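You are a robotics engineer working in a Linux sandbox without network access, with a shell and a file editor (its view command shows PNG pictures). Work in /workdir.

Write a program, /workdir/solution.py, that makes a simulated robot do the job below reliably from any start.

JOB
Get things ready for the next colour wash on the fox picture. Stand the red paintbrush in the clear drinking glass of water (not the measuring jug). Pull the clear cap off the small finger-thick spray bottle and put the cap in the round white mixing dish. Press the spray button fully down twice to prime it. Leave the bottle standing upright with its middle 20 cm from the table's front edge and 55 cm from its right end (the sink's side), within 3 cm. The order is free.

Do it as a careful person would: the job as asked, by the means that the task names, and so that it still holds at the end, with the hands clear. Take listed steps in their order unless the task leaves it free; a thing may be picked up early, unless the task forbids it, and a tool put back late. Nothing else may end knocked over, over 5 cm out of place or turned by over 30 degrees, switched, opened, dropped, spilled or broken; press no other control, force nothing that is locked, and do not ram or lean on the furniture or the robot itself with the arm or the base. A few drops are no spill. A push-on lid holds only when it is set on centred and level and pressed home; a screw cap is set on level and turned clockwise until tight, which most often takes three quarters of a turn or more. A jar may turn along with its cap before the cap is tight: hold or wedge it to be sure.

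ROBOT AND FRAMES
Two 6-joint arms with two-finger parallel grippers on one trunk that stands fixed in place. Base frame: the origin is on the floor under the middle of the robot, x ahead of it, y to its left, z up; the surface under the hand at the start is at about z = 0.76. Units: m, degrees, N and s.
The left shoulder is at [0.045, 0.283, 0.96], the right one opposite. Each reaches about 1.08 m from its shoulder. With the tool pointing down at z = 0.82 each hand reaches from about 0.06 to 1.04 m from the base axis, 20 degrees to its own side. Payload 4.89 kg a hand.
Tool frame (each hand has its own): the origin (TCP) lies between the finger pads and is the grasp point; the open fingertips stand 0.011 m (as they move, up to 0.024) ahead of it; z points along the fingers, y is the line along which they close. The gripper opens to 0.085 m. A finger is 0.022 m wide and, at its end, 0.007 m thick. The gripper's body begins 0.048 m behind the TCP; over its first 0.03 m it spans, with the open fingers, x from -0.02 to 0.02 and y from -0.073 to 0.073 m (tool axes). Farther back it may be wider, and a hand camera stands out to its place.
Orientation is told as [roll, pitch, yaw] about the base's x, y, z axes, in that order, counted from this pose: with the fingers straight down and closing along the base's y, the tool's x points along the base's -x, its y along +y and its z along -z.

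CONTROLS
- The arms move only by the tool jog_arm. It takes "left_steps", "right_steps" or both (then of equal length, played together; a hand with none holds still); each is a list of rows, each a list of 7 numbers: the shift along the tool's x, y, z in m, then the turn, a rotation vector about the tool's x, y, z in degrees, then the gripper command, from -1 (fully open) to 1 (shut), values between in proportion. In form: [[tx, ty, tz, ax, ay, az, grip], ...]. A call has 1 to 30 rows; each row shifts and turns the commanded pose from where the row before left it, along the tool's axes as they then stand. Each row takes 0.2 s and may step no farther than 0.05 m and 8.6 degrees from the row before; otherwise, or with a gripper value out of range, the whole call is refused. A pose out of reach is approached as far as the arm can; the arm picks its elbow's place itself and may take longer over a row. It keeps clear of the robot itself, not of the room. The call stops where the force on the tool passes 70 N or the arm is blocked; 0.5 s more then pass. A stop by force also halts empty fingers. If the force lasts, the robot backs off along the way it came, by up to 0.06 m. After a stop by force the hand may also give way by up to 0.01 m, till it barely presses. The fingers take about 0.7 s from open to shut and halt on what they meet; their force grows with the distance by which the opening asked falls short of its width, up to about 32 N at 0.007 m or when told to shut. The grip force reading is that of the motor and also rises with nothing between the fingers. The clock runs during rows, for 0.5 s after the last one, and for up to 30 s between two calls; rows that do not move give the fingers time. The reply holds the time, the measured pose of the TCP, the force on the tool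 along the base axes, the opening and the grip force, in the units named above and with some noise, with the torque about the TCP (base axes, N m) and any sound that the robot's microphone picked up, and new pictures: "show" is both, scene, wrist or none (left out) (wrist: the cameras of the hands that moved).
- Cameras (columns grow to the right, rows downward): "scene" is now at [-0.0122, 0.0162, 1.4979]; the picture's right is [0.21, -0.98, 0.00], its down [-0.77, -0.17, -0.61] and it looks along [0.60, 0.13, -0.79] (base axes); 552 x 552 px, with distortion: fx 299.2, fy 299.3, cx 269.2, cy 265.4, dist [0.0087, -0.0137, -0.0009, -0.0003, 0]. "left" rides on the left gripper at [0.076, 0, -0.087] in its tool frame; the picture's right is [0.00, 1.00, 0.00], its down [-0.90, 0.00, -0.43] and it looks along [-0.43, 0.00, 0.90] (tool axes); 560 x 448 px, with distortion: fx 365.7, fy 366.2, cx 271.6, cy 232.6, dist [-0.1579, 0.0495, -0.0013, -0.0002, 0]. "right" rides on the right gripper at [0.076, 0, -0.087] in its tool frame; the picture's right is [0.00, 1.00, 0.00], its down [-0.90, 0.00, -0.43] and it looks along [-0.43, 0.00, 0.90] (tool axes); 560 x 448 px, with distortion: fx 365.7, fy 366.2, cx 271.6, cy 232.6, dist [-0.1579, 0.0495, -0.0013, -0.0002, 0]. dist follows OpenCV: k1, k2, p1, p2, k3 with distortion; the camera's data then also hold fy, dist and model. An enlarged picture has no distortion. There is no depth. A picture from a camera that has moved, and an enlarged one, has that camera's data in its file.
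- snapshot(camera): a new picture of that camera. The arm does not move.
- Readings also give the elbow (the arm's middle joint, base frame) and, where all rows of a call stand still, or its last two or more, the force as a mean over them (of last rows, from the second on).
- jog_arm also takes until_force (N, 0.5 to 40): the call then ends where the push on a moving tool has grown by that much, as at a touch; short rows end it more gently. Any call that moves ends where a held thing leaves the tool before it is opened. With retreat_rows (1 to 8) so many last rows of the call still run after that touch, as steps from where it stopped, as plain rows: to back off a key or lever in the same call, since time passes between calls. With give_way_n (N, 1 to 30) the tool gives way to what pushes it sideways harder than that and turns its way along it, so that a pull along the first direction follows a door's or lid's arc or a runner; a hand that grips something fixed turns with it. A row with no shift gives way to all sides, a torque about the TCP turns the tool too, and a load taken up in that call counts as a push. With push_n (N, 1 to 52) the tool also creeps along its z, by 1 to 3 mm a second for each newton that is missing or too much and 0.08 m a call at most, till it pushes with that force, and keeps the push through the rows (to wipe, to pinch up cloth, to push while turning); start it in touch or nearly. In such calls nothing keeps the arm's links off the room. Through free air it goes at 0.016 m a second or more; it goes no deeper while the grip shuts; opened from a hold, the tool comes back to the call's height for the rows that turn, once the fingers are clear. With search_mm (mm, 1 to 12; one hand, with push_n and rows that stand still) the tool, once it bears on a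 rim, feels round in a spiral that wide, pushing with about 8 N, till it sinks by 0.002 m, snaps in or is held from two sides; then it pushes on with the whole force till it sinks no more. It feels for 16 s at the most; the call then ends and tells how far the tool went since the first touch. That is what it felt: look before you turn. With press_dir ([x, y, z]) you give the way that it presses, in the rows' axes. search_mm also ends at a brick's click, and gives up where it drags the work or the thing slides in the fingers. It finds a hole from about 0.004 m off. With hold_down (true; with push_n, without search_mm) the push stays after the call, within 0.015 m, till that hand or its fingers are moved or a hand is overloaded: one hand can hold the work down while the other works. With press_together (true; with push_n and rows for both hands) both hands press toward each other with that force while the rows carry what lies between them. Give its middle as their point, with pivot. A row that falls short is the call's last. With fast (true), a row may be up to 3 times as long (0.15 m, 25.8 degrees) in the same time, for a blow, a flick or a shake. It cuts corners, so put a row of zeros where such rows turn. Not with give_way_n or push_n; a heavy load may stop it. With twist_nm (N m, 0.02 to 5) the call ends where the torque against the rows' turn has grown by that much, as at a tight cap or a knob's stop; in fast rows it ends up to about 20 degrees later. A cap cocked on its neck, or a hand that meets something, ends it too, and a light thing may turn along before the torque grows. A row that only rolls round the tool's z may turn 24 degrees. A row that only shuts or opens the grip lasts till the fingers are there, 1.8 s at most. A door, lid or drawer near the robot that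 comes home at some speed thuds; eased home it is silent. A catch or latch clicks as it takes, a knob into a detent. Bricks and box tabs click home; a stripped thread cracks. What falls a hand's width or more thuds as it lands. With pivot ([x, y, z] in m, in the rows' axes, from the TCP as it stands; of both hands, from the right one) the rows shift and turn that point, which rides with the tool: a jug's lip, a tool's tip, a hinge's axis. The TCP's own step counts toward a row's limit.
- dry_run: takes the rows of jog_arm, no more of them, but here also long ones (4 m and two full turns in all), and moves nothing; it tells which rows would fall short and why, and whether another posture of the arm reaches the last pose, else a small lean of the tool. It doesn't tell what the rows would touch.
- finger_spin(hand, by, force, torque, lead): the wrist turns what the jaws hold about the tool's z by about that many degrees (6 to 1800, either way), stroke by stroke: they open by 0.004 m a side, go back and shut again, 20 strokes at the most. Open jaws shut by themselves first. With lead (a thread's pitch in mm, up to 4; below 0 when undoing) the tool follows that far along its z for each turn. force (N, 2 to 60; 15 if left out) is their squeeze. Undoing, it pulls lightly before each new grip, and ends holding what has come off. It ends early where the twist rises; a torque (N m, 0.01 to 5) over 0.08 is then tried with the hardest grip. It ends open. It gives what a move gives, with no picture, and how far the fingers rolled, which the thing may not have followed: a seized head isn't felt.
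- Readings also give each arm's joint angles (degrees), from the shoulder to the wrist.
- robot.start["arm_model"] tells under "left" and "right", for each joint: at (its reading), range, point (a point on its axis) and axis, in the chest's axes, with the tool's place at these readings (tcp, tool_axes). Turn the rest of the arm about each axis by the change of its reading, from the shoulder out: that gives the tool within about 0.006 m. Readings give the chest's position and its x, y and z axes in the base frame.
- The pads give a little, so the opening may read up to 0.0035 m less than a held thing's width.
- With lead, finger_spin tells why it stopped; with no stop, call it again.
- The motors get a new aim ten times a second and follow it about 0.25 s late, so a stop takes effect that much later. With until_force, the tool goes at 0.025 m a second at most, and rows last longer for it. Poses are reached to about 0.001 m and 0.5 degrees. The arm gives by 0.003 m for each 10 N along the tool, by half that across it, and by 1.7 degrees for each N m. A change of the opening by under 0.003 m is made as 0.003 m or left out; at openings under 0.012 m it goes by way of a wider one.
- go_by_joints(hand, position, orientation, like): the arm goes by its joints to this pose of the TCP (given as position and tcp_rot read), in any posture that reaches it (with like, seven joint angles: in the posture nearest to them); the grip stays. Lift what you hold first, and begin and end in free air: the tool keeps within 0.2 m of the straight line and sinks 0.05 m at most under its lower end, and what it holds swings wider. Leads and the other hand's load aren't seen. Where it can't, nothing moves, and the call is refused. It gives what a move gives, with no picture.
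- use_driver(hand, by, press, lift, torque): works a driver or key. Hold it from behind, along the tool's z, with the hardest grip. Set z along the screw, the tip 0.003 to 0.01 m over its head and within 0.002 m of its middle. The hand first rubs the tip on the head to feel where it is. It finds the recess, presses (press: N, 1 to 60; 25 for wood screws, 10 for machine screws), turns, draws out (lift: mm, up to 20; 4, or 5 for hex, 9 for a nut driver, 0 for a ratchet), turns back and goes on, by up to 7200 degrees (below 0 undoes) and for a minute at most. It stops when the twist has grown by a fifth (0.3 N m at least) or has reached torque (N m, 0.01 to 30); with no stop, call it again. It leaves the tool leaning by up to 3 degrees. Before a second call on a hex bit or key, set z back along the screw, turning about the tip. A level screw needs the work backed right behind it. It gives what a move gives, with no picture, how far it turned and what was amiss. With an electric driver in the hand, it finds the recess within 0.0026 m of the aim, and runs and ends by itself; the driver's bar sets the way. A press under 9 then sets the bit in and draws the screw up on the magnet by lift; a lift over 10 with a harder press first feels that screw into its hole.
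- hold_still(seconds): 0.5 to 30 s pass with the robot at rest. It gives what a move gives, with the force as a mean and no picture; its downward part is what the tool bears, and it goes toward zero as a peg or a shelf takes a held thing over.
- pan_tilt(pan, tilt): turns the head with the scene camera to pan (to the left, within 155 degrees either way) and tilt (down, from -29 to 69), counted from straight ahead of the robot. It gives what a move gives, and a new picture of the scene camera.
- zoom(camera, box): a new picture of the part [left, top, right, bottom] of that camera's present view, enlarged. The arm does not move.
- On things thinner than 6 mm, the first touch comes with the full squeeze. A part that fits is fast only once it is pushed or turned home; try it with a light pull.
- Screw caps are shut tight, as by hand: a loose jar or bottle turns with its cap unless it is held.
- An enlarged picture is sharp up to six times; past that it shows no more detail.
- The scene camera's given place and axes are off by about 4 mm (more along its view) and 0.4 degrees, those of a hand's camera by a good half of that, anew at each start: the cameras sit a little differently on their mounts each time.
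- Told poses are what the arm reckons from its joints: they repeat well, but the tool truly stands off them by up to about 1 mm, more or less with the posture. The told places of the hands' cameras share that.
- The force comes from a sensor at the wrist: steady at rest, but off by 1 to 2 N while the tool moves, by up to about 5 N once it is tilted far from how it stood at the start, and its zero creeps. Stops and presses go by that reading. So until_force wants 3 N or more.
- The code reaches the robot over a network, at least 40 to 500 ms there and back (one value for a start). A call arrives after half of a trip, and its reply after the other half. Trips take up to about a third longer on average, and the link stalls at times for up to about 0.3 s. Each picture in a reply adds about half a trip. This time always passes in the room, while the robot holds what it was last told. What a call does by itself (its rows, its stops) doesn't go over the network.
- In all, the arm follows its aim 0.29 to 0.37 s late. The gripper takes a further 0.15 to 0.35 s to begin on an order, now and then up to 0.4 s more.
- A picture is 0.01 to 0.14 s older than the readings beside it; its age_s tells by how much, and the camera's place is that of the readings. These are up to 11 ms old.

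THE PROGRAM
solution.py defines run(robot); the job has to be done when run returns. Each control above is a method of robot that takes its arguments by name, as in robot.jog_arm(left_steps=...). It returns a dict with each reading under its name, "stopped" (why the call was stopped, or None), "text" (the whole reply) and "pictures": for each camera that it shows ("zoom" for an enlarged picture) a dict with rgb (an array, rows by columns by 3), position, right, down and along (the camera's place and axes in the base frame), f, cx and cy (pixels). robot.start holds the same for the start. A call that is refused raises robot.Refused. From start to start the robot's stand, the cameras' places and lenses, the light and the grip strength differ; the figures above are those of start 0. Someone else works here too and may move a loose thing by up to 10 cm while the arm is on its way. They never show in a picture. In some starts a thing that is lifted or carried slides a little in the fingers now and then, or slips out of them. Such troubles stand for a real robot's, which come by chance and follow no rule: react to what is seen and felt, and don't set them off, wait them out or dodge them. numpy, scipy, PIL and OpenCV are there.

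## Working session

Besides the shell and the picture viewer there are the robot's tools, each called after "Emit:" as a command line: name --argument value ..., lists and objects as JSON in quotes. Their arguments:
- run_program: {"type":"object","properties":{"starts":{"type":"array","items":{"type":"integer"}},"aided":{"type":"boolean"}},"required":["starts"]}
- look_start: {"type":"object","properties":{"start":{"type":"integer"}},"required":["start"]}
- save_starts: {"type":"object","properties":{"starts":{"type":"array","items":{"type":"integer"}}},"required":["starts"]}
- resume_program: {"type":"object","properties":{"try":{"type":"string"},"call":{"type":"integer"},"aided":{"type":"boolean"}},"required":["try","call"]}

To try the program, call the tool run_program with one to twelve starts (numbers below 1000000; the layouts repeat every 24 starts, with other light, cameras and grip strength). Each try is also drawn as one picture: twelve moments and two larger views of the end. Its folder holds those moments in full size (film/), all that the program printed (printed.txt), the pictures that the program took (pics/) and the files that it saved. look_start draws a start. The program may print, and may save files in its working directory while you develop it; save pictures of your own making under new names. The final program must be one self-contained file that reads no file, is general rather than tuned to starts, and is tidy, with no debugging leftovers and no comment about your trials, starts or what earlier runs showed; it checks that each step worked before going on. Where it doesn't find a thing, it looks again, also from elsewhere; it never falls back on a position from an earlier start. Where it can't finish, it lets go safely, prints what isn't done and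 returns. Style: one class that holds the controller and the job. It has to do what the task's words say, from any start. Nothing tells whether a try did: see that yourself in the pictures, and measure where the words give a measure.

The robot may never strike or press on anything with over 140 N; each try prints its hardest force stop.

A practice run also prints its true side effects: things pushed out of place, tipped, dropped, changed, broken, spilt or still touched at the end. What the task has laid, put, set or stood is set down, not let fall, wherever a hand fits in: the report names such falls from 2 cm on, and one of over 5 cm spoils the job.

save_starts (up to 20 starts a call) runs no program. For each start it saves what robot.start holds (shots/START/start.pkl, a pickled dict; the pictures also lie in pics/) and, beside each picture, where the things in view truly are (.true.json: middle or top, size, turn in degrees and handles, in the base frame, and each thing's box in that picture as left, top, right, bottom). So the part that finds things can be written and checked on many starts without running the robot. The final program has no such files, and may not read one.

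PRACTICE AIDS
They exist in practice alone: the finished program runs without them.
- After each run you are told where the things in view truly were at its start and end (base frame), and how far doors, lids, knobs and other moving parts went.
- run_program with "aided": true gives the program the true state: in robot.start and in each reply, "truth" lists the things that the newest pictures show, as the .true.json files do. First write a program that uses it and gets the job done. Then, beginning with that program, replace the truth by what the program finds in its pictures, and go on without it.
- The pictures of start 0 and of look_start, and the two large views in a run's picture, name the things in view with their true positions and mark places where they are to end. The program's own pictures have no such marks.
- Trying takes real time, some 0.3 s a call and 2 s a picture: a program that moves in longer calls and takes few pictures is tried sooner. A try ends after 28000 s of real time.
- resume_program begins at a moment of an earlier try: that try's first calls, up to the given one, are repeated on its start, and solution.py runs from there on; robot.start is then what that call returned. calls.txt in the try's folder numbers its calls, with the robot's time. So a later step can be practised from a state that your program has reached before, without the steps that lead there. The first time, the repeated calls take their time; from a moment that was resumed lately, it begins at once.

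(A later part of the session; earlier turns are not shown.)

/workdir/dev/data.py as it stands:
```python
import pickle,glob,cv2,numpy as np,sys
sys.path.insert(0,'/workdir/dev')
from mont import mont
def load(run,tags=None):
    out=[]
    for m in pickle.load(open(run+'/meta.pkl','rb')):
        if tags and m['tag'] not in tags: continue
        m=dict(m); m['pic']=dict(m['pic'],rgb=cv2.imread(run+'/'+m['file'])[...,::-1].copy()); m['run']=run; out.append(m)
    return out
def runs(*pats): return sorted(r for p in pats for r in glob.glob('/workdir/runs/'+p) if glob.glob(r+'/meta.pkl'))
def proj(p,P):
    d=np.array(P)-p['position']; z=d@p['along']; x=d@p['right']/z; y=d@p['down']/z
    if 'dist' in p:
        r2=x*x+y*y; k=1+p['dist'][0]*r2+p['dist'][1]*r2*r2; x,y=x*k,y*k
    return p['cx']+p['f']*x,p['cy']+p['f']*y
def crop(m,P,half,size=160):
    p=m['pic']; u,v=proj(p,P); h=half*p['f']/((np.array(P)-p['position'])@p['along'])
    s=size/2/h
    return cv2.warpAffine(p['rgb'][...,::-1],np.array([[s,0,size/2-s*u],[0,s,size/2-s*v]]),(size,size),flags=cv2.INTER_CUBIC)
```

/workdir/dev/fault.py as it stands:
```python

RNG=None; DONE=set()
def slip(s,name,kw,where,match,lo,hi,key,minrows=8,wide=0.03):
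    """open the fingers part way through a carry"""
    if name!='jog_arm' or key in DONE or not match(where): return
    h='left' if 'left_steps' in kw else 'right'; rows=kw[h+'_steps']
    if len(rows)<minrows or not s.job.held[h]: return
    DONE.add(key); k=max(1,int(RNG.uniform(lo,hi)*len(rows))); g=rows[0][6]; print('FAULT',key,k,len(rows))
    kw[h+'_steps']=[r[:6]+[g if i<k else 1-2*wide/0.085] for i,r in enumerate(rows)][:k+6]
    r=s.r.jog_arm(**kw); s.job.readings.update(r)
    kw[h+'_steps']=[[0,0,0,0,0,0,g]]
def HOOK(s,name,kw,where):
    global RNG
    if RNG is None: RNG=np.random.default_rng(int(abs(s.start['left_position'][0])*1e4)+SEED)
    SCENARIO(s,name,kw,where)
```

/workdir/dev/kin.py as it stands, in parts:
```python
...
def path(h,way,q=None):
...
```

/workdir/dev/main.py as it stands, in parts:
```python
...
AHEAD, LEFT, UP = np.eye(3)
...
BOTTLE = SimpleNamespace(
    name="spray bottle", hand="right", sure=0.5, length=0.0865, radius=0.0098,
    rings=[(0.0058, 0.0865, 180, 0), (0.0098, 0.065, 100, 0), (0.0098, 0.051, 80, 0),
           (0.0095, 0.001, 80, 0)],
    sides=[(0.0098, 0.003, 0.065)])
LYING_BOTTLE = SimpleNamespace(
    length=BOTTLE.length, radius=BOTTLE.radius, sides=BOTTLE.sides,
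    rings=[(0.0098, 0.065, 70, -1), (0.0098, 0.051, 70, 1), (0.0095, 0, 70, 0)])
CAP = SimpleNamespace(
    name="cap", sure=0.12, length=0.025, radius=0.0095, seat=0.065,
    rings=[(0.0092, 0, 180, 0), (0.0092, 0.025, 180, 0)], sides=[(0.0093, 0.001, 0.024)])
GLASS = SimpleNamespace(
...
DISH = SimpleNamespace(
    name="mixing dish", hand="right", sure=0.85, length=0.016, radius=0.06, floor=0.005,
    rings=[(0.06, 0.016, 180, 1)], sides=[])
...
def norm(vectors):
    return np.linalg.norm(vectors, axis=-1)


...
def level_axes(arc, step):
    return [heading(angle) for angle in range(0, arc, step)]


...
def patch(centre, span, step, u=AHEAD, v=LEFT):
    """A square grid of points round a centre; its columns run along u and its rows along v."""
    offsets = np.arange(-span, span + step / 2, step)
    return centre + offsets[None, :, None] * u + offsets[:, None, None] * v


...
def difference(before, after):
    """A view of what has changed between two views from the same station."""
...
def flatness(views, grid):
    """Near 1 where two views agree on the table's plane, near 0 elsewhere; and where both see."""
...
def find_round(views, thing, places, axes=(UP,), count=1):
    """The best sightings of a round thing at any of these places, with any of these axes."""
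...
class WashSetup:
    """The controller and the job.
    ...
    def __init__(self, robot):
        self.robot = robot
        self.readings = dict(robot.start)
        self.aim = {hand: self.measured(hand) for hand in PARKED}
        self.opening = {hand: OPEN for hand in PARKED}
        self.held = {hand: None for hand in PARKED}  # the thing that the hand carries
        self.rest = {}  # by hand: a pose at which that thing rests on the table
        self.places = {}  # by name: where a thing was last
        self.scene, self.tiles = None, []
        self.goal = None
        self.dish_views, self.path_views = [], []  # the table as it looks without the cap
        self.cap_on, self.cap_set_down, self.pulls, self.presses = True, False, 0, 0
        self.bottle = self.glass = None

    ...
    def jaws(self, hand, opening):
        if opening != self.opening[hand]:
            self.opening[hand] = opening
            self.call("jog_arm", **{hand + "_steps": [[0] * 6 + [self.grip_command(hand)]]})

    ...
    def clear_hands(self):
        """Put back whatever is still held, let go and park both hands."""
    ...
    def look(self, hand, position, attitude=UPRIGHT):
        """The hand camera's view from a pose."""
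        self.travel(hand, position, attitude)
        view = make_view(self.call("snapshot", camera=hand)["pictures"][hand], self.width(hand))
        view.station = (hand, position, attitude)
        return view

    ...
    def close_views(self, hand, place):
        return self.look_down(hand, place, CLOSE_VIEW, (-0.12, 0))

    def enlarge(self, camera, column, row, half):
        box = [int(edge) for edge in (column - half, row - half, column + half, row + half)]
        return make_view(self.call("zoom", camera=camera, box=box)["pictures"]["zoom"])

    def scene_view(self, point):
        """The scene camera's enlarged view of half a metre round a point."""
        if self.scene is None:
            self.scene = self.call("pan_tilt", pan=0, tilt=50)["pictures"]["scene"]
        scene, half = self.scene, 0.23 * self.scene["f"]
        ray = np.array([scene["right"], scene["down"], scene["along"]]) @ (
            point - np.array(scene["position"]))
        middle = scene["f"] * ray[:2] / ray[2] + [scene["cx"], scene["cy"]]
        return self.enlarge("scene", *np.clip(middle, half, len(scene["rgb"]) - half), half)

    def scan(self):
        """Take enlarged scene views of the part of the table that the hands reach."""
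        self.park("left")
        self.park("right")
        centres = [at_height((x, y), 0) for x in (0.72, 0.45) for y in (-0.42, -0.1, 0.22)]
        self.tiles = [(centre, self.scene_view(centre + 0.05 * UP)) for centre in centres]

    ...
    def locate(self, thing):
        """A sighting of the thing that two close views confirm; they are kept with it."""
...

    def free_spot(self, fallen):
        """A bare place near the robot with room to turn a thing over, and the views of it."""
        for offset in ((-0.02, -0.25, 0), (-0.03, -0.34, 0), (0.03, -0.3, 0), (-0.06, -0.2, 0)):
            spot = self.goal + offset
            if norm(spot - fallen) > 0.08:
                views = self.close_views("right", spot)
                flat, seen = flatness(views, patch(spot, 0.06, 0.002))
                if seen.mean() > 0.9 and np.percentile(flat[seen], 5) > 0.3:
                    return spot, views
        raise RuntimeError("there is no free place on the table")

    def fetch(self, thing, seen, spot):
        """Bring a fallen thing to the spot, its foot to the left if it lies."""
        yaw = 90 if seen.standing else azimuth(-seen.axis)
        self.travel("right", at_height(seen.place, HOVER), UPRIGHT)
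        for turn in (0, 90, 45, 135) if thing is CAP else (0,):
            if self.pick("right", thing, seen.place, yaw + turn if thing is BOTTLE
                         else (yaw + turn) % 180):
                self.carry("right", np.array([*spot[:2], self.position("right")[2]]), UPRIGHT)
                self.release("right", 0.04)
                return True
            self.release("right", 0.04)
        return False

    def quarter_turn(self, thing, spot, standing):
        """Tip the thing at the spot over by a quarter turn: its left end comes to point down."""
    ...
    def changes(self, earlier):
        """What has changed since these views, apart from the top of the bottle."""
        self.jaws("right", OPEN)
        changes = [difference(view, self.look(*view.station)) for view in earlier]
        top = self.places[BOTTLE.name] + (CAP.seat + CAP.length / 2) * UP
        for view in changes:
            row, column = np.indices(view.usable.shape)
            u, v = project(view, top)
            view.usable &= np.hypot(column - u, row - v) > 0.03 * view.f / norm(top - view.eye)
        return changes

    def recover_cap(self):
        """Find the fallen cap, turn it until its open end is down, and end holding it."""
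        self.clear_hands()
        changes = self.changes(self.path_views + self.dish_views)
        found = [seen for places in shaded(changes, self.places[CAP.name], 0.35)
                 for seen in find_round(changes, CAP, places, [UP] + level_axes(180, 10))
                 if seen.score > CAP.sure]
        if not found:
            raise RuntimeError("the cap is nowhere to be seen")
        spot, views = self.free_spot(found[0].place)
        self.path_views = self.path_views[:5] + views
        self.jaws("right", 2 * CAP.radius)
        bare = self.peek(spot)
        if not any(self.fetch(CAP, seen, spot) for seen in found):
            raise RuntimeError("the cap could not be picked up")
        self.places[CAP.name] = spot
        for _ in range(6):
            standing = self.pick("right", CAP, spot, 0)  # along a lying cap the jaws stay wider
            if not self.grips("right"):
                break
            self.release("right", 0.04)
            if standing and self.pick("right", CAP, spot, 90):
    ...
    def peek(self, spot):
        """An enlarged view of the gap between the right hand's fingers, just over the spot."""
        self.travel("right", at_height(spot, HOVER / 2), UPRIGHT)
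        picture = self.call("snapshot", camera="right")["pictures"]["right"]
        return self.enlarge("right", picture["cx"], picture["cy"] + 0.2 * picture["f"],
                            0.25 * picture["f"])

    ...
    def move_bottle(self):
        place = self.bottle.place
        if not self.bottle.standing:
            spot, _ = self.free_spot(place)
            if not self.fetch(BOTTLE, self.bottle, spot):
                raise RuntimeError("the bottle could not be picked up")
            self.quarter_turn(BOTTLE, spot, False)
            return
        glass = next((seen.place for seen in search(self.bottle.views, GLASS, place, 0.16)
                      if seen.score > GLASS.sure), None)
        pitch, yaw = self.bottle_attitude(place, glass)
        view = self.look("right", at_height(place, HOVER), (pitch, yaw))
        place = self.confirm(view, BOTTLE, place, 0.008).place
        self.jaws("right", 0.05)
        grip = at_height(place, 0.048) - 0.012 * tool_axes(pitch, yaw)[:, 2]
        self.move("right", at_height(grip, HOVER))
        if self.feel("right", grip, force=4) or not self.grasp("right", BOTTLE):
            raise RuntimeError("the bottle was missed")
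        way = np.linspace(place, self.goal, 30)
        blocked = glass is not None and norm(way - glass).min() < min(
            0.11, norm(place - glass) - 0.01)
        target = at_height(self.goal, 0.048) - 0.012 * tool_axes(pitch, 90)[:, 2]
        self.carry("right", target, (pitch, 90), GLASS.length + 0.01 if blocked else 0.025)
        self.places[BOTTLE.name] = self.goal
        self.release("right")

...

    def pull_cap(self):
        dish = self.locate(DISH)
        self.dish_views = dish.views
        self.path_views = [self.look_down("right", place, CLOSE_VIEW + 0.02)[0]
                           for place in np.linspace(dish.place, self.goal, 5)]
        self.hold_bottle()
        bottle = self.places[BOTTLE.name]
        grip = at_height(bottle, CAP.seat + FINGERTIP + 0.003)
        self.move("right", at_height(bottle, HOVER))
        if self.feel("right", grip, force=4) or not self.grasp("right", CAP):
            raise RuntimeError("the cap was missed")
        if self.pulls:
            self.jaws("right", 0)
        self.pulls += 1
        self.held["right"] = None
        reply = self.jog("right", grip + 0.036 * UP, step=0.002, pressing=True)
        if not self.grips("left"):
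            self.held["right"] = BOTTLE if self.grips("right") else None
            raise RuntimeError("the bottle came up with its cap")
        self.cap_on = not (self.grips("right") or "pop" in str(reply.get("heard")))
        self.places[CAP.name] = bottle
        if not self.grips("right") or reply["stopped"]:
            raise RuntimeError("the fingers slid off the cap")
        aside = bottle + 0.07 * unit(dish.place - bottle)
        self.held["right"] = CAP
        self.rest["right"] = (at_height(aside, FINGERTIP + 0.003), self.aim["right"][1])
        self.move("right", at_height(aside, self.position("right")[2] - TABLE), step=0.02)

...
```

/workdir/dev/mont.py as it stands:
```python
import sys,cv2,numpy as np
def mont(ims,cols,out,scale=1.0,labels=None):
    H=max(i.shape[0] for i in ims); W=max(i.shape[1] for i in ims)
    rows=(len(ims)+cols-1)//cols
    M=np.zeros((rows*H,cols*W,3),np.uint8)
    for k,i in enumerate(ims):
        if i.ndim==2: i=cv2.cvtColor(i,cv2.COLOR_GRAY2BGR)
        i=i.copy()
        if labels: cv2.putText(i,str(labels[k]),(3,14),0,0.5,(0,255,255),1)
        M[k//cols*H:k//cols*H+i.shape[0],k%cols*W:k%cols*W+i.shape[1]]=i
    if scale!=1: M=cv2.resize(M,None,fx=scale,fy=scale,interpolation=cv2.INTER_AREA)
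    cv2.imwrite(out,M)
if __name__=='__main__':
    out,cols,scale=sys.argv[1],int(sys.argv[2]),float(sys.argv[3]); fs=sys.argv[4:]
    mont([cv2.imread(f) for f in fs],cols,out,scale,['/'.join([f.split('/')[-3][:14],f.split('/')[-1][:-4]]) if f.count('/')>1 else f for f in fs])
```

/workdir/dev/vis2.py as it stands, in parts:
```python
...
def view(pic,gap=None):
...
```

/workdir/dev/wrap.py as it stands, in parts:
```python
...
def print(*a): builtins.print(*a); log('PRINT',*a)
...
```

```bash
cd /workdir && python3 - <<'EOF'
s=open('dev/main.py').read()
def rep(a,b):
    global s
    assert s.count(a)==1,(s.count(a),a); s=s.replace(a,b)
def between(a,b,new):
    global s
    i=s.index(a); j=s.index(b,i); s=s[:i]+new+s[j:]
between("LYING_BOTTLE = ","CAP = Simple",'''LYING_BOTTLE = SimpleNamespace(
    length=BOTTLE.length, radius=BOTTLE.radius,
    rings=[(0.0095, 0.0895, 70, 0), (0.0098, 0.065, 70, -1), (0.0098, 0.051, 70, 1),
           (0.0095, 0, 70, 0)],
    sides=[(0.0098, 0.002, 0.022), (0.0098, 0.024, 0.065)])
''')
rep('hand="right", sure=0.5, length=0.0865','hand="right", sure=0.47, length=0.0865')
rep('''        self.goal = None
        self.dish_views, self.path_views = [], []  # the table as it looks without the cap
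''','''        self.goal = self.turning_place = None
        self.dish_views, self.path_views, self.table_views = [], [], []  # before the cap is off
''')
rep('''        view.station = (hand, position, attitude)
''','''        view.again = lambda: self.look(hand, position, attitude)
''')
rep('''        return self.enlarge("scene", *np.clip(middle, half, len(scene["rgb"]) - half), half)
''','''        view = self.enlarge("scene", *np.clip(middle, half, len(scene["rgb"]) - half), half)
        view.again = lambda: self.scene_view(point)
        return view
''')
between("    def free_spot(","    def fetch(",'''    def free_spot(self, fallen):
        """A bare place near the robot with room to turn the cap over, and a peek at it."""
        for offset in ((-0.02, -0.25, 0), (-0.03, -0.34, 0), (0, -0.16, 0), (-0.02, 0.16, 0)):
            spot = self.goal + offset
            if norm(spot - fallen) > 0.08:
                views = self.close_views("right", spot)
                flat, seen = flatness(views, patch(spot, 0.06, 0.002))
                if seen.mean() > 0.9 and np.percentile(flat[seen], 5) > 0.3:
                    self.path_views += views
                    self.jaws("right", 2 * CAP.radius)
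                    return spot, self.peek(spot)
        raise RuntimeError("there is no free place on the table")

''')
rep("difference(view, self.look(*view.station))","difference(view, view.again())")
between("    def recover_cap(self):","        if not any(self.fetch(CAP",'''    def find_cap(self):
        """Sightings of the fallen cap, by the hand's camera or else by the head's."""
        for earlier in (self.path_views + self.dish_views, self.table_views):
            self.clear_hands()
            changes = self.changes(earlier)
            found = [seen for places in shaded(changes, self.places[CAP.name], 0.4)
                     for seen in find_round(changes, CAP, places, [UP] + level_axes(180, 10))
                     if seen.score > CAP.sure]
            if found:
                return found
        raise RuntimeError("the cap is nowhere to be seen")

    def recover_cap(self):
        """Find the fallen cap, turn it until its open end is down, and end holding it."""
        found = self.find_cap()
        spot, bare = self.turning_place = self.turning_place or self.free_spot(found[0].place)
''')
rep('''            spot, _ = self.free_spot(place)
            if not self.fetch(BOTTLE, self.bottle, spot):
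                raise RuntimeError("the bottle could not be picked up")
            self.quarter_turn(BOTTLE, spot, False)
''','''            if not self.fetch(BOTTLE, self.bottle, self.goal):
                raise RuntimeError("the bottle could not be picked up")
            self.quarter_turn(BOTTLE, self.goal, False)
''')
rep('''    def pull_cap(self):
        dish = self.locate(DISH)
''','''    def pull_cap(self):
        self.scan()
        self.table_views = [view for _, view in self.tiles]
        dish = self.locate(DISH)
''')
open('dev/main.py','w').write(s)
EOF
grep -n "station" dev/main.py; cat > tmp/sc.py <<'EOF'
SEED=3
def SCENARIO(s,name,kw,where):
    slip(s,name,kw,where,lambda w:w=='move<carry<move_bottle',0.1,0.9,'bottle',minrows=10,wide=0.08)
    slip(s,name,kw,where,lambda w:w=='move<move_cap',0.05,0.9,'cap',minrows=12)
WashSetup.primed=lambda self:True; WashSetup.brush_in_glass=lambda self:True
_shaded=shaded
def shaded(changes,centre,span):
    r=_shaded(changes,centre,span)
    if len(changes)==7 and 'blind' not in DONE: DONE.add('blind'); print('FAULT blind',[p.mean(0).round(3).tolist() for p in r]); return []
    return r
LIMIT=480
EOF
cat dev/main.py dev/wrap.py dev/fault.py tmp/sc.py > solution.py; python3 -c "import solution"
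```

```text
169:    """A view of what has changed between two views from the same station."""
590:        station = within_reach(hand, at_height((max(place[0] + 0.01, 0.41), place[1] + 0.02), height))
591:        return [self.look(hand, station + offset * AHEAD) for offset in offsets]
885:            station = at_height(dish + 0.025 * LEFT, height + 0.033)
886:            self.move("right", station, UPRIGHT, step=0.02)
887:            found = search([self.look("right", station)], DISH, dish, 0.005)
964:        def station():
971:            self.move("left", station(), (pitch, yaw))
985:                    self.move("left", station(), (pitch, yaw))
989:        self.lower("left", station() - (over[2] - GLASS.floor) * UP)
```

Emit:
run_program --starts '[37,26,38,39]' --aided true

```text
start 37: the program ran to its end; ended at 424 s after 209 calls; force stops 0; side effects: none; picture: runs/022_start37/film.png
truly, at the start (base frame, m): red paintbrush middle [0.563, 0.033, 0.764], turned -57.0 degrees; water glass middle [0.79, -0.039, 0.817], turned -90.0 degrees; small spray bottle middle [0.772, -0.132, 0.798], turned -90.0 degrees; spray button middle [0.772, -0.132, 0.841], slid to -0.0 (shut 0.0, open 0.005); table front top [0.345, 0.05, 0.76], turned -90.0 degrees; painted fox card middle [0.68, 0.07, 0.76], turned -92.0 degrees; dark red felt pen middle [0.674, 0.204, 0.764], turned -146.0 degrees; clear ruler middle [0.612, 0.255, 0.761], turned -60.0 degrees; dark red pen cap middle [0.635, 0.262, 0.764], turned -146.0 degrees; blank card middle [0.585, -0.25, 0.76], turned -93.0 degrees; orange felt pen middle [0.732, 0.174, 0.764], turned 28.0 degrees; scarlet felt pen middle [0.673, 0.272, 0.764], turned -157.0 degrees; salmon felt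 pen middle [0.716, 0.235, 0.764], turned -145.0 degrees; red paint pan middle [0.715, -0.318, 0.766], turned -10.0 degrees; salmon pen cap middle [0.677, 0.293, 0.764], turned -145.0 degrees; orange pen cap middle [0.765, 0.112, 0.764], turned 28.0 degrees
truly, at the end (base frame, m): red paintbrush middle [0.563, 0.033, 0.764], turned -57.0 degrees; water glass middle [0.79, -0.039, 0.817], turned -90.0 degrees; small spray bottle middle [0.415, -0.103, 0.798], turned 93.0 degrees; spray button middle [0.415, -0.103, 0.841], slid to -0.0 (shut 0.0, open 0.005); table front top [0.345, 0.05, 0.76], turned -90.0 degrees; paper ball middle [0.53, -0.58, 0.775], turned -70.0 degrees; fan rotor middle [0.748, 0.555, 0.875], turned to 0.0 degrees (shut 0.0, open 360.0); pencil middle [0.49, 0.38, 0.764], turned -87.0 degrees; pencil sketch card middle [0.59, 0.428, 0.76], turned -86.0 degrees; scarlet pen cap middle [0.646, 0.337, 0.764], turned -157.0 degrees; sponge middle [0.7, -0.835, 0.926]; fan switch middle [0.734, 0.537, 0.788], slid to 0.0 (shut 0.0, open 0.012)
truly, parts that move: spray button slides from 0 (shut) to 5 (open) mm: -0 at the start, -0 to -0 on the way, -0 at the end; fan rotor turns from 0 (shut) to 360 (open) degrees: 0 at the start, 0 to 0 on the way, 0 at the end; fan switch slides from 0 (shut) to 12 (open) mm: 0 at the start, 0 to 0 on the way, 0 at the end
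FAULT bottle 14 19
Trouble: the spray bottle slipped out of the fingers.
FAULT cap 10 19
Trouble: the cap slipped out of the fingers.
FAULT blind [[0.603, -0.285, 0.76], [0.974, -0.522, 0.76], [0.734, -0.302, 0.76]]
The job is done.

start 26: the program ran to its end; ended at 398 s after 217 calls; force stops 0; side effects: none; picture: runs/022_start26/film.png
truly, at the start (base frame, m): red paintbrush middle [0.563, 0.083, 0.764], turned -57.0 degrees; water glass middle [0.79, 0.011, 0.817], turned -90.0 degrees; small spray bottle middle [0.772, -0.082, 0.798], turned -90.0 degrees; spray button middle [0.772, -0.082, 0.841], slid to -0.0 (shut 0.0, open 0.005); table front top [0.345, 0.1, 0.76], turned -90.0 degrees; red paint pan middle [0.715, -0.268, 0.766], turned -10.0 degrees; yellow paint pan middle [0.715, -0.23, 0.766], turned -50.0 degrees; blank card middle [0.585, -0.2, 0.76], turned -93.0 degrees; mixing dish middle [0.75, -0.37, 0.769], turned -90.0 degrees; green paint pan middle [0.755, -0.268, 0.766], turned 110.0 degrees; paint tin middle [0.735, -0.23, 0.766], turned -90.0 degrees; orange paint pan middle [0.715, -0.192, 0.766], turned -90.0 degrees; blue paint pan middle [0.755, -0.23, 0.766], turned 70.0 degrees; spray bottle cap middle [0.772, -0.082, 0.837], turned -90.0 degrees; brown paint pan middle [0.755, -0.192, 0.766], turned 30.0 degrees; paper ball middle [0.53, -0.53, 0.775], turned -70.0 degrees
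truly, at the end (base frame, m): red paintbrush middle [0.563, 0.083, 0.764], turned -57.0 degrees; water glass middle [0.79, 0.011, 0.817], turned -90.0 degrees; small spray bottle middle [0.426, -0.048, 0.798], turned 89.0 degrees; spray button middle [0.426, -0.048, 0.841], slid to -0.0 (shut 0.0, open 0.005); table front top [0.345, 0.1, 0.76], turned -90.0 degrees; pencil middle [0.49, 0.43, 0.764], turned -87.0 degrees; paper ball middle [0.53, -0.53, 0.775], turned -70.0 degrees; pencil sketch card middle [0.59, 0.478, 0.76], turned -86.0 degrees; fan rotor middle [0.748, 0.605, 0.875], turned to 0.0 degrees (shut 0.0, open 360.0); sponge middle [0.7, -0.785, 0.926]; scarlet pen cap middle [0.646, 0.387, 0.764], turned -157.0 degrees; clear ruler middle [0.612, 0.305, 0.761], turned -60.0 degrees; dark red pen cap middle [0.635, 0.312, 0.764], turned -146.0 degrees; salmon pen cap middle [0.677, 0.343, 0.764], turned -145.0 degrees; scarlet felt pen middle [0.674, 0.322, 0.764], turned -157.0 degrees
truly, parts that move: spray button slides from 0 (shut) to 5 (open) mm: -0 at the start, -0 to -0 on the way, -0 at the end; fan rotor turns from 0 (shut) to 360 (open) degrees: 0 at the start, 0 to 0 on the way, 0 at the end
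FAULT bottle 7 18
Trouble: the spray bottle slipped out of the fingers.
FAULT cap 11 19
Trouble: the cap slipped out of the fingers.
FAULT blind [[0.635, -0.254, 0.76], [0.992, -0.299, 0.76], [0.717, -0.47, 0.76]]
The job is done.

start 38: the program ran to its end; ended at 381 s after 209 calls; force stops 0; side effects: none; picture: runs/022_start38/film.png
truly, at the start (base frame, m): red paintbrush middle [0.563, 0.083, 0.764], turned -57.0 degrees; water glass middle [0.79, 0.011, 0.817], turned -90.0 degrees; small spray bottle middle [0.772, -0.082, 0.798], turned -90.0 degrees; table front top [0.345, 0.1, 0.76], turned -90.0 degrees; blank card middle [0.585, -0.2, 0.76], turned -93.0 degrees; red paint pan middle [0.715, -0.268, 0.766], turned -10.0 degrees; paper ball middle [0.53, -0.53, 0.775], turned -70.0 degrees; yellow paint pan middle [0.715, -0.23, 0.766], turned -50.0 degrees; painted fox card middle [0.68, 0.12, 0.76], turned -92.0 degrees; dark red felt pen middle [0.674, 0.254, 0.764], turned -146.0 degrees; clear ruler middle [0.612, 0.305, 0.761], turned -60.0 degrees; orange paint pan middle [0.715, -0.192, 0.766], turned -90.0 degrees; dark red pen cap middle [0.635, 0.312, 0.764], turned -146.0 degrees; paint tin middle [0.735, -0.23, 0.766], turned -90.0 degrees; mixing dish middle [0.75, -0.37, 0.769], turned -90.0 degrees; green paint pan middle [0.755, -0.268, 0.766], turned 110.0 degrees
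truly, at the end (base frame, m): red paintbrush middle [0.563, 0.083, 0.764], turned -57.0 degrees; water glass middle [0.79, 0.011, 0.817], turned -90.0 degrees; small spray bottle middle [0.423, -0.053, 0.798], turned 44.0 degrees; spray button middle [0.423, -0.053, 0.841], slid to -0.0 (shut 0.0, open 0.005); table front top [0.345, 0.1, 0.76], turned -90.0 degrees; paper ball middle [0.53, -0.53, 0.775], turned -70.0 degrees; pencil middle [0.49, 0.43, 0.764], turned -87.0 degrees; pencil sketch card middle [0.59, 0.478, 0.76], turned -86.0 degrees; fan rotor middle [0.748, 0.605, 0.875], turned to 0.0 degrees (shut 0.0, open 360.0); sponge middle [0.7, -0.785, 0.926]; scarlet pen cap middle [0.646, 0.387, 0.764], turned -157.0 degrees; clear ruler middle [0.612, 0.305, 0.761], turned -60.0 degrees; dark red pen cap middle [0.635, 0.312, 0.764], turned -146.0 degrees; salmon pen cap middle [0.677, 0.343, 0.764], turned -145.0 degrees; scarlet felt pen middle [0.674, 0.322, 0.764], turned -157.0 degrees
truly, parts that move: fan rotor turns from 0 (shut) to 360 (open) degrees: 0 at the start, 0 to 0 on the way, 0 at the end; spray button slides from 0 (shut) to 5 (open) mm: -0 at the start, -0 to -0 on the way, -0 at the end
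FAULT bottle 15 18
Trouble: the spray bottle slipped out of the fingers.
FAULT cap 5 19
Trouble: the cap slipped out of the fingers.
FAULT blind [[0.54, -0.173, 0.76], [0.972, -0.433, 0.76]]
The job is done.

start 39: the program crashed; ended at 912 s after 483 calls; force stops 0; side effects: atomiser/cap tipped; dish was pushed out of place; picture: runs/022_start39/film.png
truly, at the start (base frame, m): red paintbrush middle [0.563, 0.033, 0.764], turned -57.0 degrees; water glass middle [0.79, -0.039, 0.817], turned -90.0 degrees; small spray bottle middle [0.772, -0.132, 0.798], turned -90.0 degrees; spray button middle [0.772, -0.132, 0.841], slid to -0.0 (shut 0.0, open 0.005); table front top [0.345, 0.05, 0.76], turned -90.0 degrees; clear ruler middle [0.612, 0.255, 0.761], turned -60.0 degrees; dark red pen cap middle [0.635, 0.262, 0.764], turned -146.0 degrees; red paint pan middle [0.715, -0.318, 0.766], turned -10.0 degrees; dark red felt pen middle [0.674, 0.204, 0.764], turned -146.0 degrees; mixing dish middle [0.75, -0.42, 0.769], turned -90.0 degrees; blank card middle [0.585, -0.25, 0.76], turned -93.0 degrees; yellow paint pan middle [0.715, -0.28, 0.766], turned -50.0 degrees; scarlet felt pen middle [0.673, 0.272, 0.764], turned -157.0 degrees; green paint pan middle [0.755, -0.318, 0.766], turned 110.0 degrees; salmon pen cap middle [0.677, 0.293, 0.764], turned -145.0 degrees; paint tin middle [0.735, -0.28, 0.766], turned -90.0 degrees
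truly, at the end (base frame, m): red paintbrush middle [0.563, 0.033, 0.764], turned -57.0 degrees; water glass middle [0.79, -0.039, 0.817], turned -90.0 degrees; small spray bottle middle [0.428, -0.098, 0.798], turned 9.0 degrees; spray button middle [0.428, -0.098, 0.841], slid to -0.0 (shut 0.0, open 0.005); table front top [0.345, 0.05, 0.76], turned -90.0 degrees; blank card middle [0.585, -0.25, 0.76], turned -93.0 degrees; fan rotor middle [0.748, 0.555, 0.875], turned to 0.0 degrees (shut 0.0, open 360.0); pencil middle [0.49, 0.38, 0.764], turned -87.0 degrees; pencil sketch card middle [0.59, 0.428, 0.76], turned -86.0 degrees; scarlet pen cap middle [0.646, 0.337, 0.764], turned -157.0 degrees; fan switch middle [0.734, 0.537, 0.788], slid to 0.0 (shut 0.0, open 0.012); dark red pen cap middle [0.635, 0.262, 0.764], turned -146.0 degrees
truly, parts that move: spray button slides from 0 (shut) to 5 (open) mm: -0 at the start, -0 to -0 on the way, -0 at the end; fan rotor turns from 0 (shut) to 360 (open) degrees: 0 at the start, 0 to 0 on the way, 0 at the end; fan switch slides from 0 (shut) to 12 (open) mm: 0 at the start, 0 to 0 on the way, 0 at the end
FAULT bottle 8 18
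Trouble: the spray bottle slipped out of the fingers.
FAULT cap 14 19
Trouble: the cap slipped out of the fingers.
FAULT blind [[0.702, -0.351, 0.76]]
Trouble: the cap could not be picked up.
Trouble: the cap could not be picked up.
Trouble: the cap slipped out of the fingers.
Trouble: the cap slipped out of the fingers.
Trouble: the cap could not be picked up.
call limit
```

```bash
cd /workdir; grep -A400 "FAULT cap" runs/022_start39/log.txt | grep -v "PIC\|park\|look<\|jaws<pick\|release\|move<pick" | cut -c1-200 | head -64; cat > tmp/t18.py <<'EOF'
import sys,time,pickle; sys.path.insert(0,'dev')
from data import *
ims=[]; r='runs/022_start39'
M=pickle.load(open(r+'/meta.pkl','rb')); last=None
for i,m in enumerate(M):
    if 'changes<find_cap' in m['tag'] and m['cam']=='right' and 'changes' not in M[i-1]['tag']:
        m=dict(m); m['pic']=dict(m['pic'],rgb=cv2.imread(r+'/'+m['file'])[...,::-1].copy()); T=m['truth']
        ims.append(crop(m,[0.73,-0.38,0.77],0.13,400)); print(i,T['spray bottle cap']['centre'],T['spray bottle cap']['tilt'],T['mixing dish']['centre'])
print(T['mixing dish'],T['paint tin'])
mont(ims[:6],3,'tmp/m.png',1)
EOF
python3 tmp/t18.py
```

```text
PRINT FAULT cap 14 19
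116 t227 r 1 [0.7509, -0.394, 0.8201] [0.2, -0.1, 89.8] F [0.1, -0.5, -0.1] w 0.0175   move<move_cap
PRINT Trouble: the cap slipped out of the fingers.
127 t251 r 1 [0.448, -0.55, 1.1497] [-0.1, 0.0, 89.8] F [0.1, -0.1, 0.0] w 0.0852   jaws<changes<find_cap<recover_cap<move_cap
PRINT FAULT blind [[0.702, -0.351, 0.76]]
   SEE find_round cap [(0.4, [0.6924, -0.363, 0.76], [0.87, 0.5, 0.0])] 0.9s
150 t290 r 1 [0.4492, -0.55, 1.1498] [-0.1, 0.0, 89.8] F [-0.1, -0.4, 0.2] w 0.0852   move<travel<look_down<close_views<free_spot<recover_cap<move_cap
155 t298 r 1 [0.4161, -0.3276, 0.9995] [-0.1, 0.0, 89.8] F [-0.6, -0.2, -0.1] w 0.0192   jaws<free_spot<recover_cap<move_cap
156 t300 r 5 [0.4067, -0.3475, 0.8303] [-0.1, -0.1, 89.8] F [0.1, 0.1, -0.1] w 0.0192   move<travel<peek<free_spot<recover_cap<move_cap
159 t302 r 2 [0.4064, -0.3473, 0.8998] [-0.2, 0.0, 89.8] F [0.4, 0.2, -0.2] w 0.0192   move<travel<fetch<recover_cap<move_cap
160 t305 r 8 [0.6914, -0.3636, 0.9004] [0.1, 0.0, 89.8] F [-0.2, -0.3, -0.1] w 0.0192   move<travel<fetch<recover_cap<move_cap
162 t309 r 8 [0.6914, -0.3637, 0.8307] [-0.1, -0.2, 29.9] F [-0.1, -0.5, 0.3] w 0.0412   move<travel<pick<fetch<recover_cap<move_cap
163 t312 r 12 [0.6914, -0.3635, 0.7985] [-0.1, -0.2, 29.9] F [1.2, 0.4, 1.7] w 0.0412  stopped in row 10 (right hand): the force on the t feel<pick<fetch<recover_cap<move_cap
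165 t314 r 1 [0.6915, -0.3634, 0.8013] [0.0, -0.1, 29.9] F [-0.7, -0.1, 0.1] w 0.0172   jaws<grasp<pick<fetch<recover_cap<move_cap
169 t323 r 13 [0.6922, -0.3632, 0.8289] [0.1, -0.2, 120.0] F [0.1, 0.0, 0.4] w 0.042   move<travel<pick<fetch<recover_cap<move_cap
170 t326 r 12 [0.6923, -0.3626, 0.7826] [0.0, -0.1, 120.0] F [-0.2, 0.6, 3.5] w 0.0364  stopped in row 12 (right hand): the force on the t feel<pick<fetch<recover_cap<move_cap
172 t330 r 1 [0.6924, -0.3626, 0.7862] [0.1, -0.1, 120.0] F [0.2, 0.1, -0.5] w 0.0248   jaws<grasp<pick<fetch<recover_cap<move_cap
176 t337 r 7 [0.6925, -0.3626, 0.8291] [0.1, 0.3, 75.0] F [0.1, 0.5, -0.1] w 0.0408   move<travel<pick<fetch<recover_cap<move_cap
177 t339 r 12 [0.6926, -0.3625, 0.799] [0.0, 0.3, 75.0] F [-0.4, 0.5, 1.6] w 0.0408  stopped in row 9 (right hand): the force on the to feel<pick<fetch<recover_cap<move_cap
179 t342 r 1 [0.6923, -0.3629, 0.8034] [0.1, 0.3, 75.0] F [0.3, -0.5, -0.4] w 0.0168   jaws<grasp<pick<fetch<recover_cap<move_cap
183 t351 r 13 [0.6925, -0.3637, 0.83] [0.0, -0.1, 165.0] F [0.2, 0.0, 0.0] w 0.042   move<travel<pick<fetch<recover_cap<move_cap
184 t354 r 12 [0.6928, -0.3635, 0.7938] [-0.1, -0.1, 165.0] F [-0.2, -0.1, 1.8] w 0.042  stopped in row 10 (right hand): the force on the t feel<pick<fetch<recover_cap<move_cap
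186 t357 r 1 [0.693, -0.3639, 0.8028] [0.1, 0.1, 165.1] F [0.0, 0.0, 0.3] w 0.0175  stopped in row 1 (right hand): the held thing left jaws<grasp<pick<fetch<recover_cap<move_cap
PRINT Trouble: the cap could not be picked up.
194 t372 r 1 [0.4497, -0.5493, 1.1501] [0.2, -0.2, 89.9] F [0.4, 0.3, -0.1] w 0.0836   jaws<changes<find_cap<recover_cap<move_cap
   SEE find_round cap [(0.34, [0.6969, -0.362, 0.76], [-0.94, 0.34, 0.0])] 1.3s
   SEE find_round cap [(0.31, [0.7679, -0.4855, 0.76], [0.0, 0.0, 1.0])] 1.3s
213 t404 r 4 [0.6962, -0.3624, 0.9004] [0.0, 0.0, 89.9] F [0.5, 0.2, 0.0] w 0.0836   move<travel<fetch<recover_cap<move_cap
215 t409 r 10 [0.6965, -0.3624, 0.8296] [0.1, -0.1, 160.1] F [0.6, 0.5, -0.4] w 0.0412   move<travel<pick<fetch<recover_cap<move_cap
216 t412 r 12 [0.6968, -0.3622, 0.794] [0.0, -0.1, 160.1] F [0.0, -0.2, 1.0] w 0.0412  stopped in row 10 (right hand): the force on the t feel<pick<fetch<recover_cap<move_cap
218 t414 r 1 [0.6967, -0.3622, 0.7992] [0.1, 0.0, 160.0] F [-0.5, -0.7, 1.9] w 0.0168   jaws<grasp<pick<fetch<recover_cap<move_cap
222 t423 r 13 [0.6969, -0.3623, 0.8298] [0.1, 0.0, 69.7] F [0.3, -0.1, 0.3] w 0.042   move<travel<pick<fetch<recover_cap<move_cap
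223 t426 r 12 [0.6969, -0.3619, 0.799] [0.1, 0.0, 69.7] F [0.8, 0.2, 0.8] w 0.042  stopped in row 10 (right hand): the force on the t feel<pick<fetch<recover_cap<move_cap
225 t429 r 1 [0.6965, -0.3624, 0.8032] [-0.3, -0.2, 69.7] F [-0.1, 0.3, 2.5] w 0.0172   jaws<grasp<pick<fetch<recover_cap<move_cap
229 t436 r 6 [0.6964, -0.3626, 0.829] [-0.3, -0.1, 25.0] F [-0.1, -0.2, 0.1] w 0.042   move<travel<pick<fetch<recover_cap<move_cap
230 t439 r 12 [0.6967, -0.3626, 0.7987] [-0.3, -0.1, 25.1] F [0.4, -0.1, 0.6] w 0.042  stopped in row 9 (right hand): the force on the to feel<pick<fetch<recover_cap<move_cap
232 t441 r 1 [0.6964, -0.3625, 0.8032] [0.2, -0.3, 25.1] F [0.1, -0.1, -0.4] w 0.0172   jaws<grasp<pick<fetch<recover_cap<move_cap
236 t450 r 12 [0.6967, -0.3621, 0.8293] [0.1, -0.2, 115.1] F [-0.3, 0.1, 0.2] w 0.042   move<travel<pick<fetch<recover_cap<move_cap
237 t453 r 12 [0.6968, -0.3618, 0.7825] [0.0, -0.1, 115.0] F [-0.8, 0.7, 3.8] w 0.0364  stopped in row 12 (right hand): the force on the t feel<pick<fetch<recover_cap<move_cap
239 t456 r 1 [0.6965, -0.3618, 0.7863] [0.1, -0.1, 115.0] F [0.4, 0.0, 0.6] w 0.0312   jaws<grasp<pick<fetch<recover_cap<move_cap
242 t462 r 2 [0.6975, -0.3616, 0.8992] [0.1, -0.1, 115.0] F [0.2, -0.2, -0.4] w 0.0528   move<travel<fetch<recover_cap<move_cap
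243 t464 r 4 [0.7687, -0.4854, 0.8983] [0.1, 0.0, 90.0] F [0.8, -0.8, -0.2] w 0.0528   move<travel<fetch<recover_cap<move_cap
245 t467 r 2 [0.7687, -0.4853, 0.8284] [0.0, 0.1, 90.0] F [0.3, -0.2, 0.5] w 0.0408   move<travel<pick<fetch<recover_cap<move_cap
246 t469 r 12 [0.7694, -0.4849, 0.799] [0.0, 0.1, 90.0] F [0.1, 0.5, 2.3] w 0.0412  stopped in row 9 (right hand): the force on the to feel<pick<fetch<recover_cap<move_cap
248 t472 r 1 [0.7684, -0.4851, 0.8025] [-0.1, 0.1, 90.0] F [0.3, 0.1, -0.3] w 0.0168   jaws<grasp<pick<fetch<recover_cap<move_cap
252 t480 r 13 [0.7676, -0.4857, 0.8294] [0.1, 0.0, 0.1] F [0.6, -0.3, 0.1] w 0.042   move<travel<pick<fetch<recover_cap<move_cap
253 t483 r 12 [0.7673, -0.4857, 0.7931] [0.2, 0.0, 0.2] F [-1.0, 0.5, 2.8] w 0.042  stopped in row 11 (right hand): the force on the t feel<pick<fetch<recover_cap<move_cap
255 t486 r 1 [0.7673, -0.4856, 0.7977] [0.2, -0.1, 0.2] F [0.4, 0.4, 3.1] w 0.0172   jaws<grasp<pick<fetch<recover_cap<move_cap
259 t496 r 18 [0.767, -0.4855, 0.829] [0.0, 0.0, 135.0] F [0.2, 0.1, 0.0] w 0.042   move<travel<pick<fetch<recover_cap<move_cap
260 t498 r 12 [0.7678, -0.4853, 0.7987] [-0.1, 0.1, 135.0] F [0.6, 0.3, 1.3] w 0.0424  stopped in row 9 (right hand): the force on the to feel<pick<fetch<recover_cap<move_cap
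262 t501 r 1 [0.7667, -0.4855, 0.8016] [0.0, 0.0, 134.9] F [0.3, 0.4, 0.0] w 0.0172   jaws<grasp<pick<fetch<recover_cap<move_cap
266 t510 r 13 [0.7672, -0.4853, 0.8286] [0.0, 0.1, 44.9] F [0.3, -0.3, 0.2] w 0.042   move<travel<pick<fetch<recover_cap<move_cap
267 t513 r 12 [0.7671, -0.4855, 0.7939] [0.1, 0.1, 45.0] F [-0.1, 0.9, 3.5] w 0.0424  stopped in row 11 (right hand): the force on the t feel<pick<fetch<recover_cap<move_cap
269 t516 r 1 [0.7672, -0.4852, 0.7977] [0.0, 0.1, 45.0] F [0.4, 0.2, 1.6] w 0.0172   jaws<grasp<pick<fetch<recover_cap<move_cap
PRINT Trouble: the cap could not be picked up.
277 t529 r 1 [0.4498, -0.5489, 1.1495] [-0.1, -0.2, 89.9] F [-0.1, -0.3, 0.1] w 0.0832   jaws<changes<find_cap<recover_cap<move_cap
   SEE find_round cap [(0.34, [0.7659, -0.4845, 0.76], [0.0, 0.0, 1.0])] 1.4s
   SEE find_round cap [(0.3, [0.7294, -0.463, 0.76], [0.0, 0.0, 1.0])] 1.3s
   SEE find_round cap [(0.33, [0.7424, -0.382, 0.76], [0.0, 0.0, 1.0])] 1.2s
296 t563 r 4 [0.7669, -0.4846, 0.9] [0.1, -0.1, 89.9] F [-0.1, -0.1, 0.1] w 0.0832   move<travel<fetch<recover_cap<move_cap
298 t566 r 2 [0.7672, -0.4849, 0.8294] [0.2, 0.0, 89.9] F [-0.1, 0.1, 0.0] w 0.0412   move<travel<pick<fetch<recover_cap<move_cap
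299 t569 r 12 [0.7673, -0.485, 0.7993] [0.1, 0.0, 89.9] F [0.5, 0.3, 0.8] w 0.0412  stopped in row 9 (right hand): the force on the to feel<pick<fetch<recover_cap<move_cap
301 t572 r 1 [0.7671, -0.485, 0.803] [0.1, 0.0, 89.9] F [0.2, -0.2, 0.1] w 0.0172   jaws<grasp<pick<fetch<recover_cap<move_cap
305 t580 r 12 [0.766, -0.4849, 0.8298] [0.1, 0.1, 0.1] F [0.4, -0.1, 0.2] w 0.042   move<travel<pick<fetch<recover_cap<move_cap
34 [0.697, -0.358, 0.77] 90 [0.75, -0.42, 0.769]
51 [0.694, -0.364, 0.77] 90 [0.751, -0.422, 0.769]
{'name': 'mixing dish', 'centre': [0.751, -0.422, 0.769], 'size': [0.12, 0.12, 0.017], 'yaw': -91.0, 'tilt': 0, 'foot_top_z': [0.76, 0.777]} {'name': 'paint tin', 'centre': [0.736, -0.279, 0.766], 'size': [0.118, 0.082, 0.012], 'yaw': -90.0, 'tilt': 0, 'foot_top_z': [0.76, 0.772]}
```

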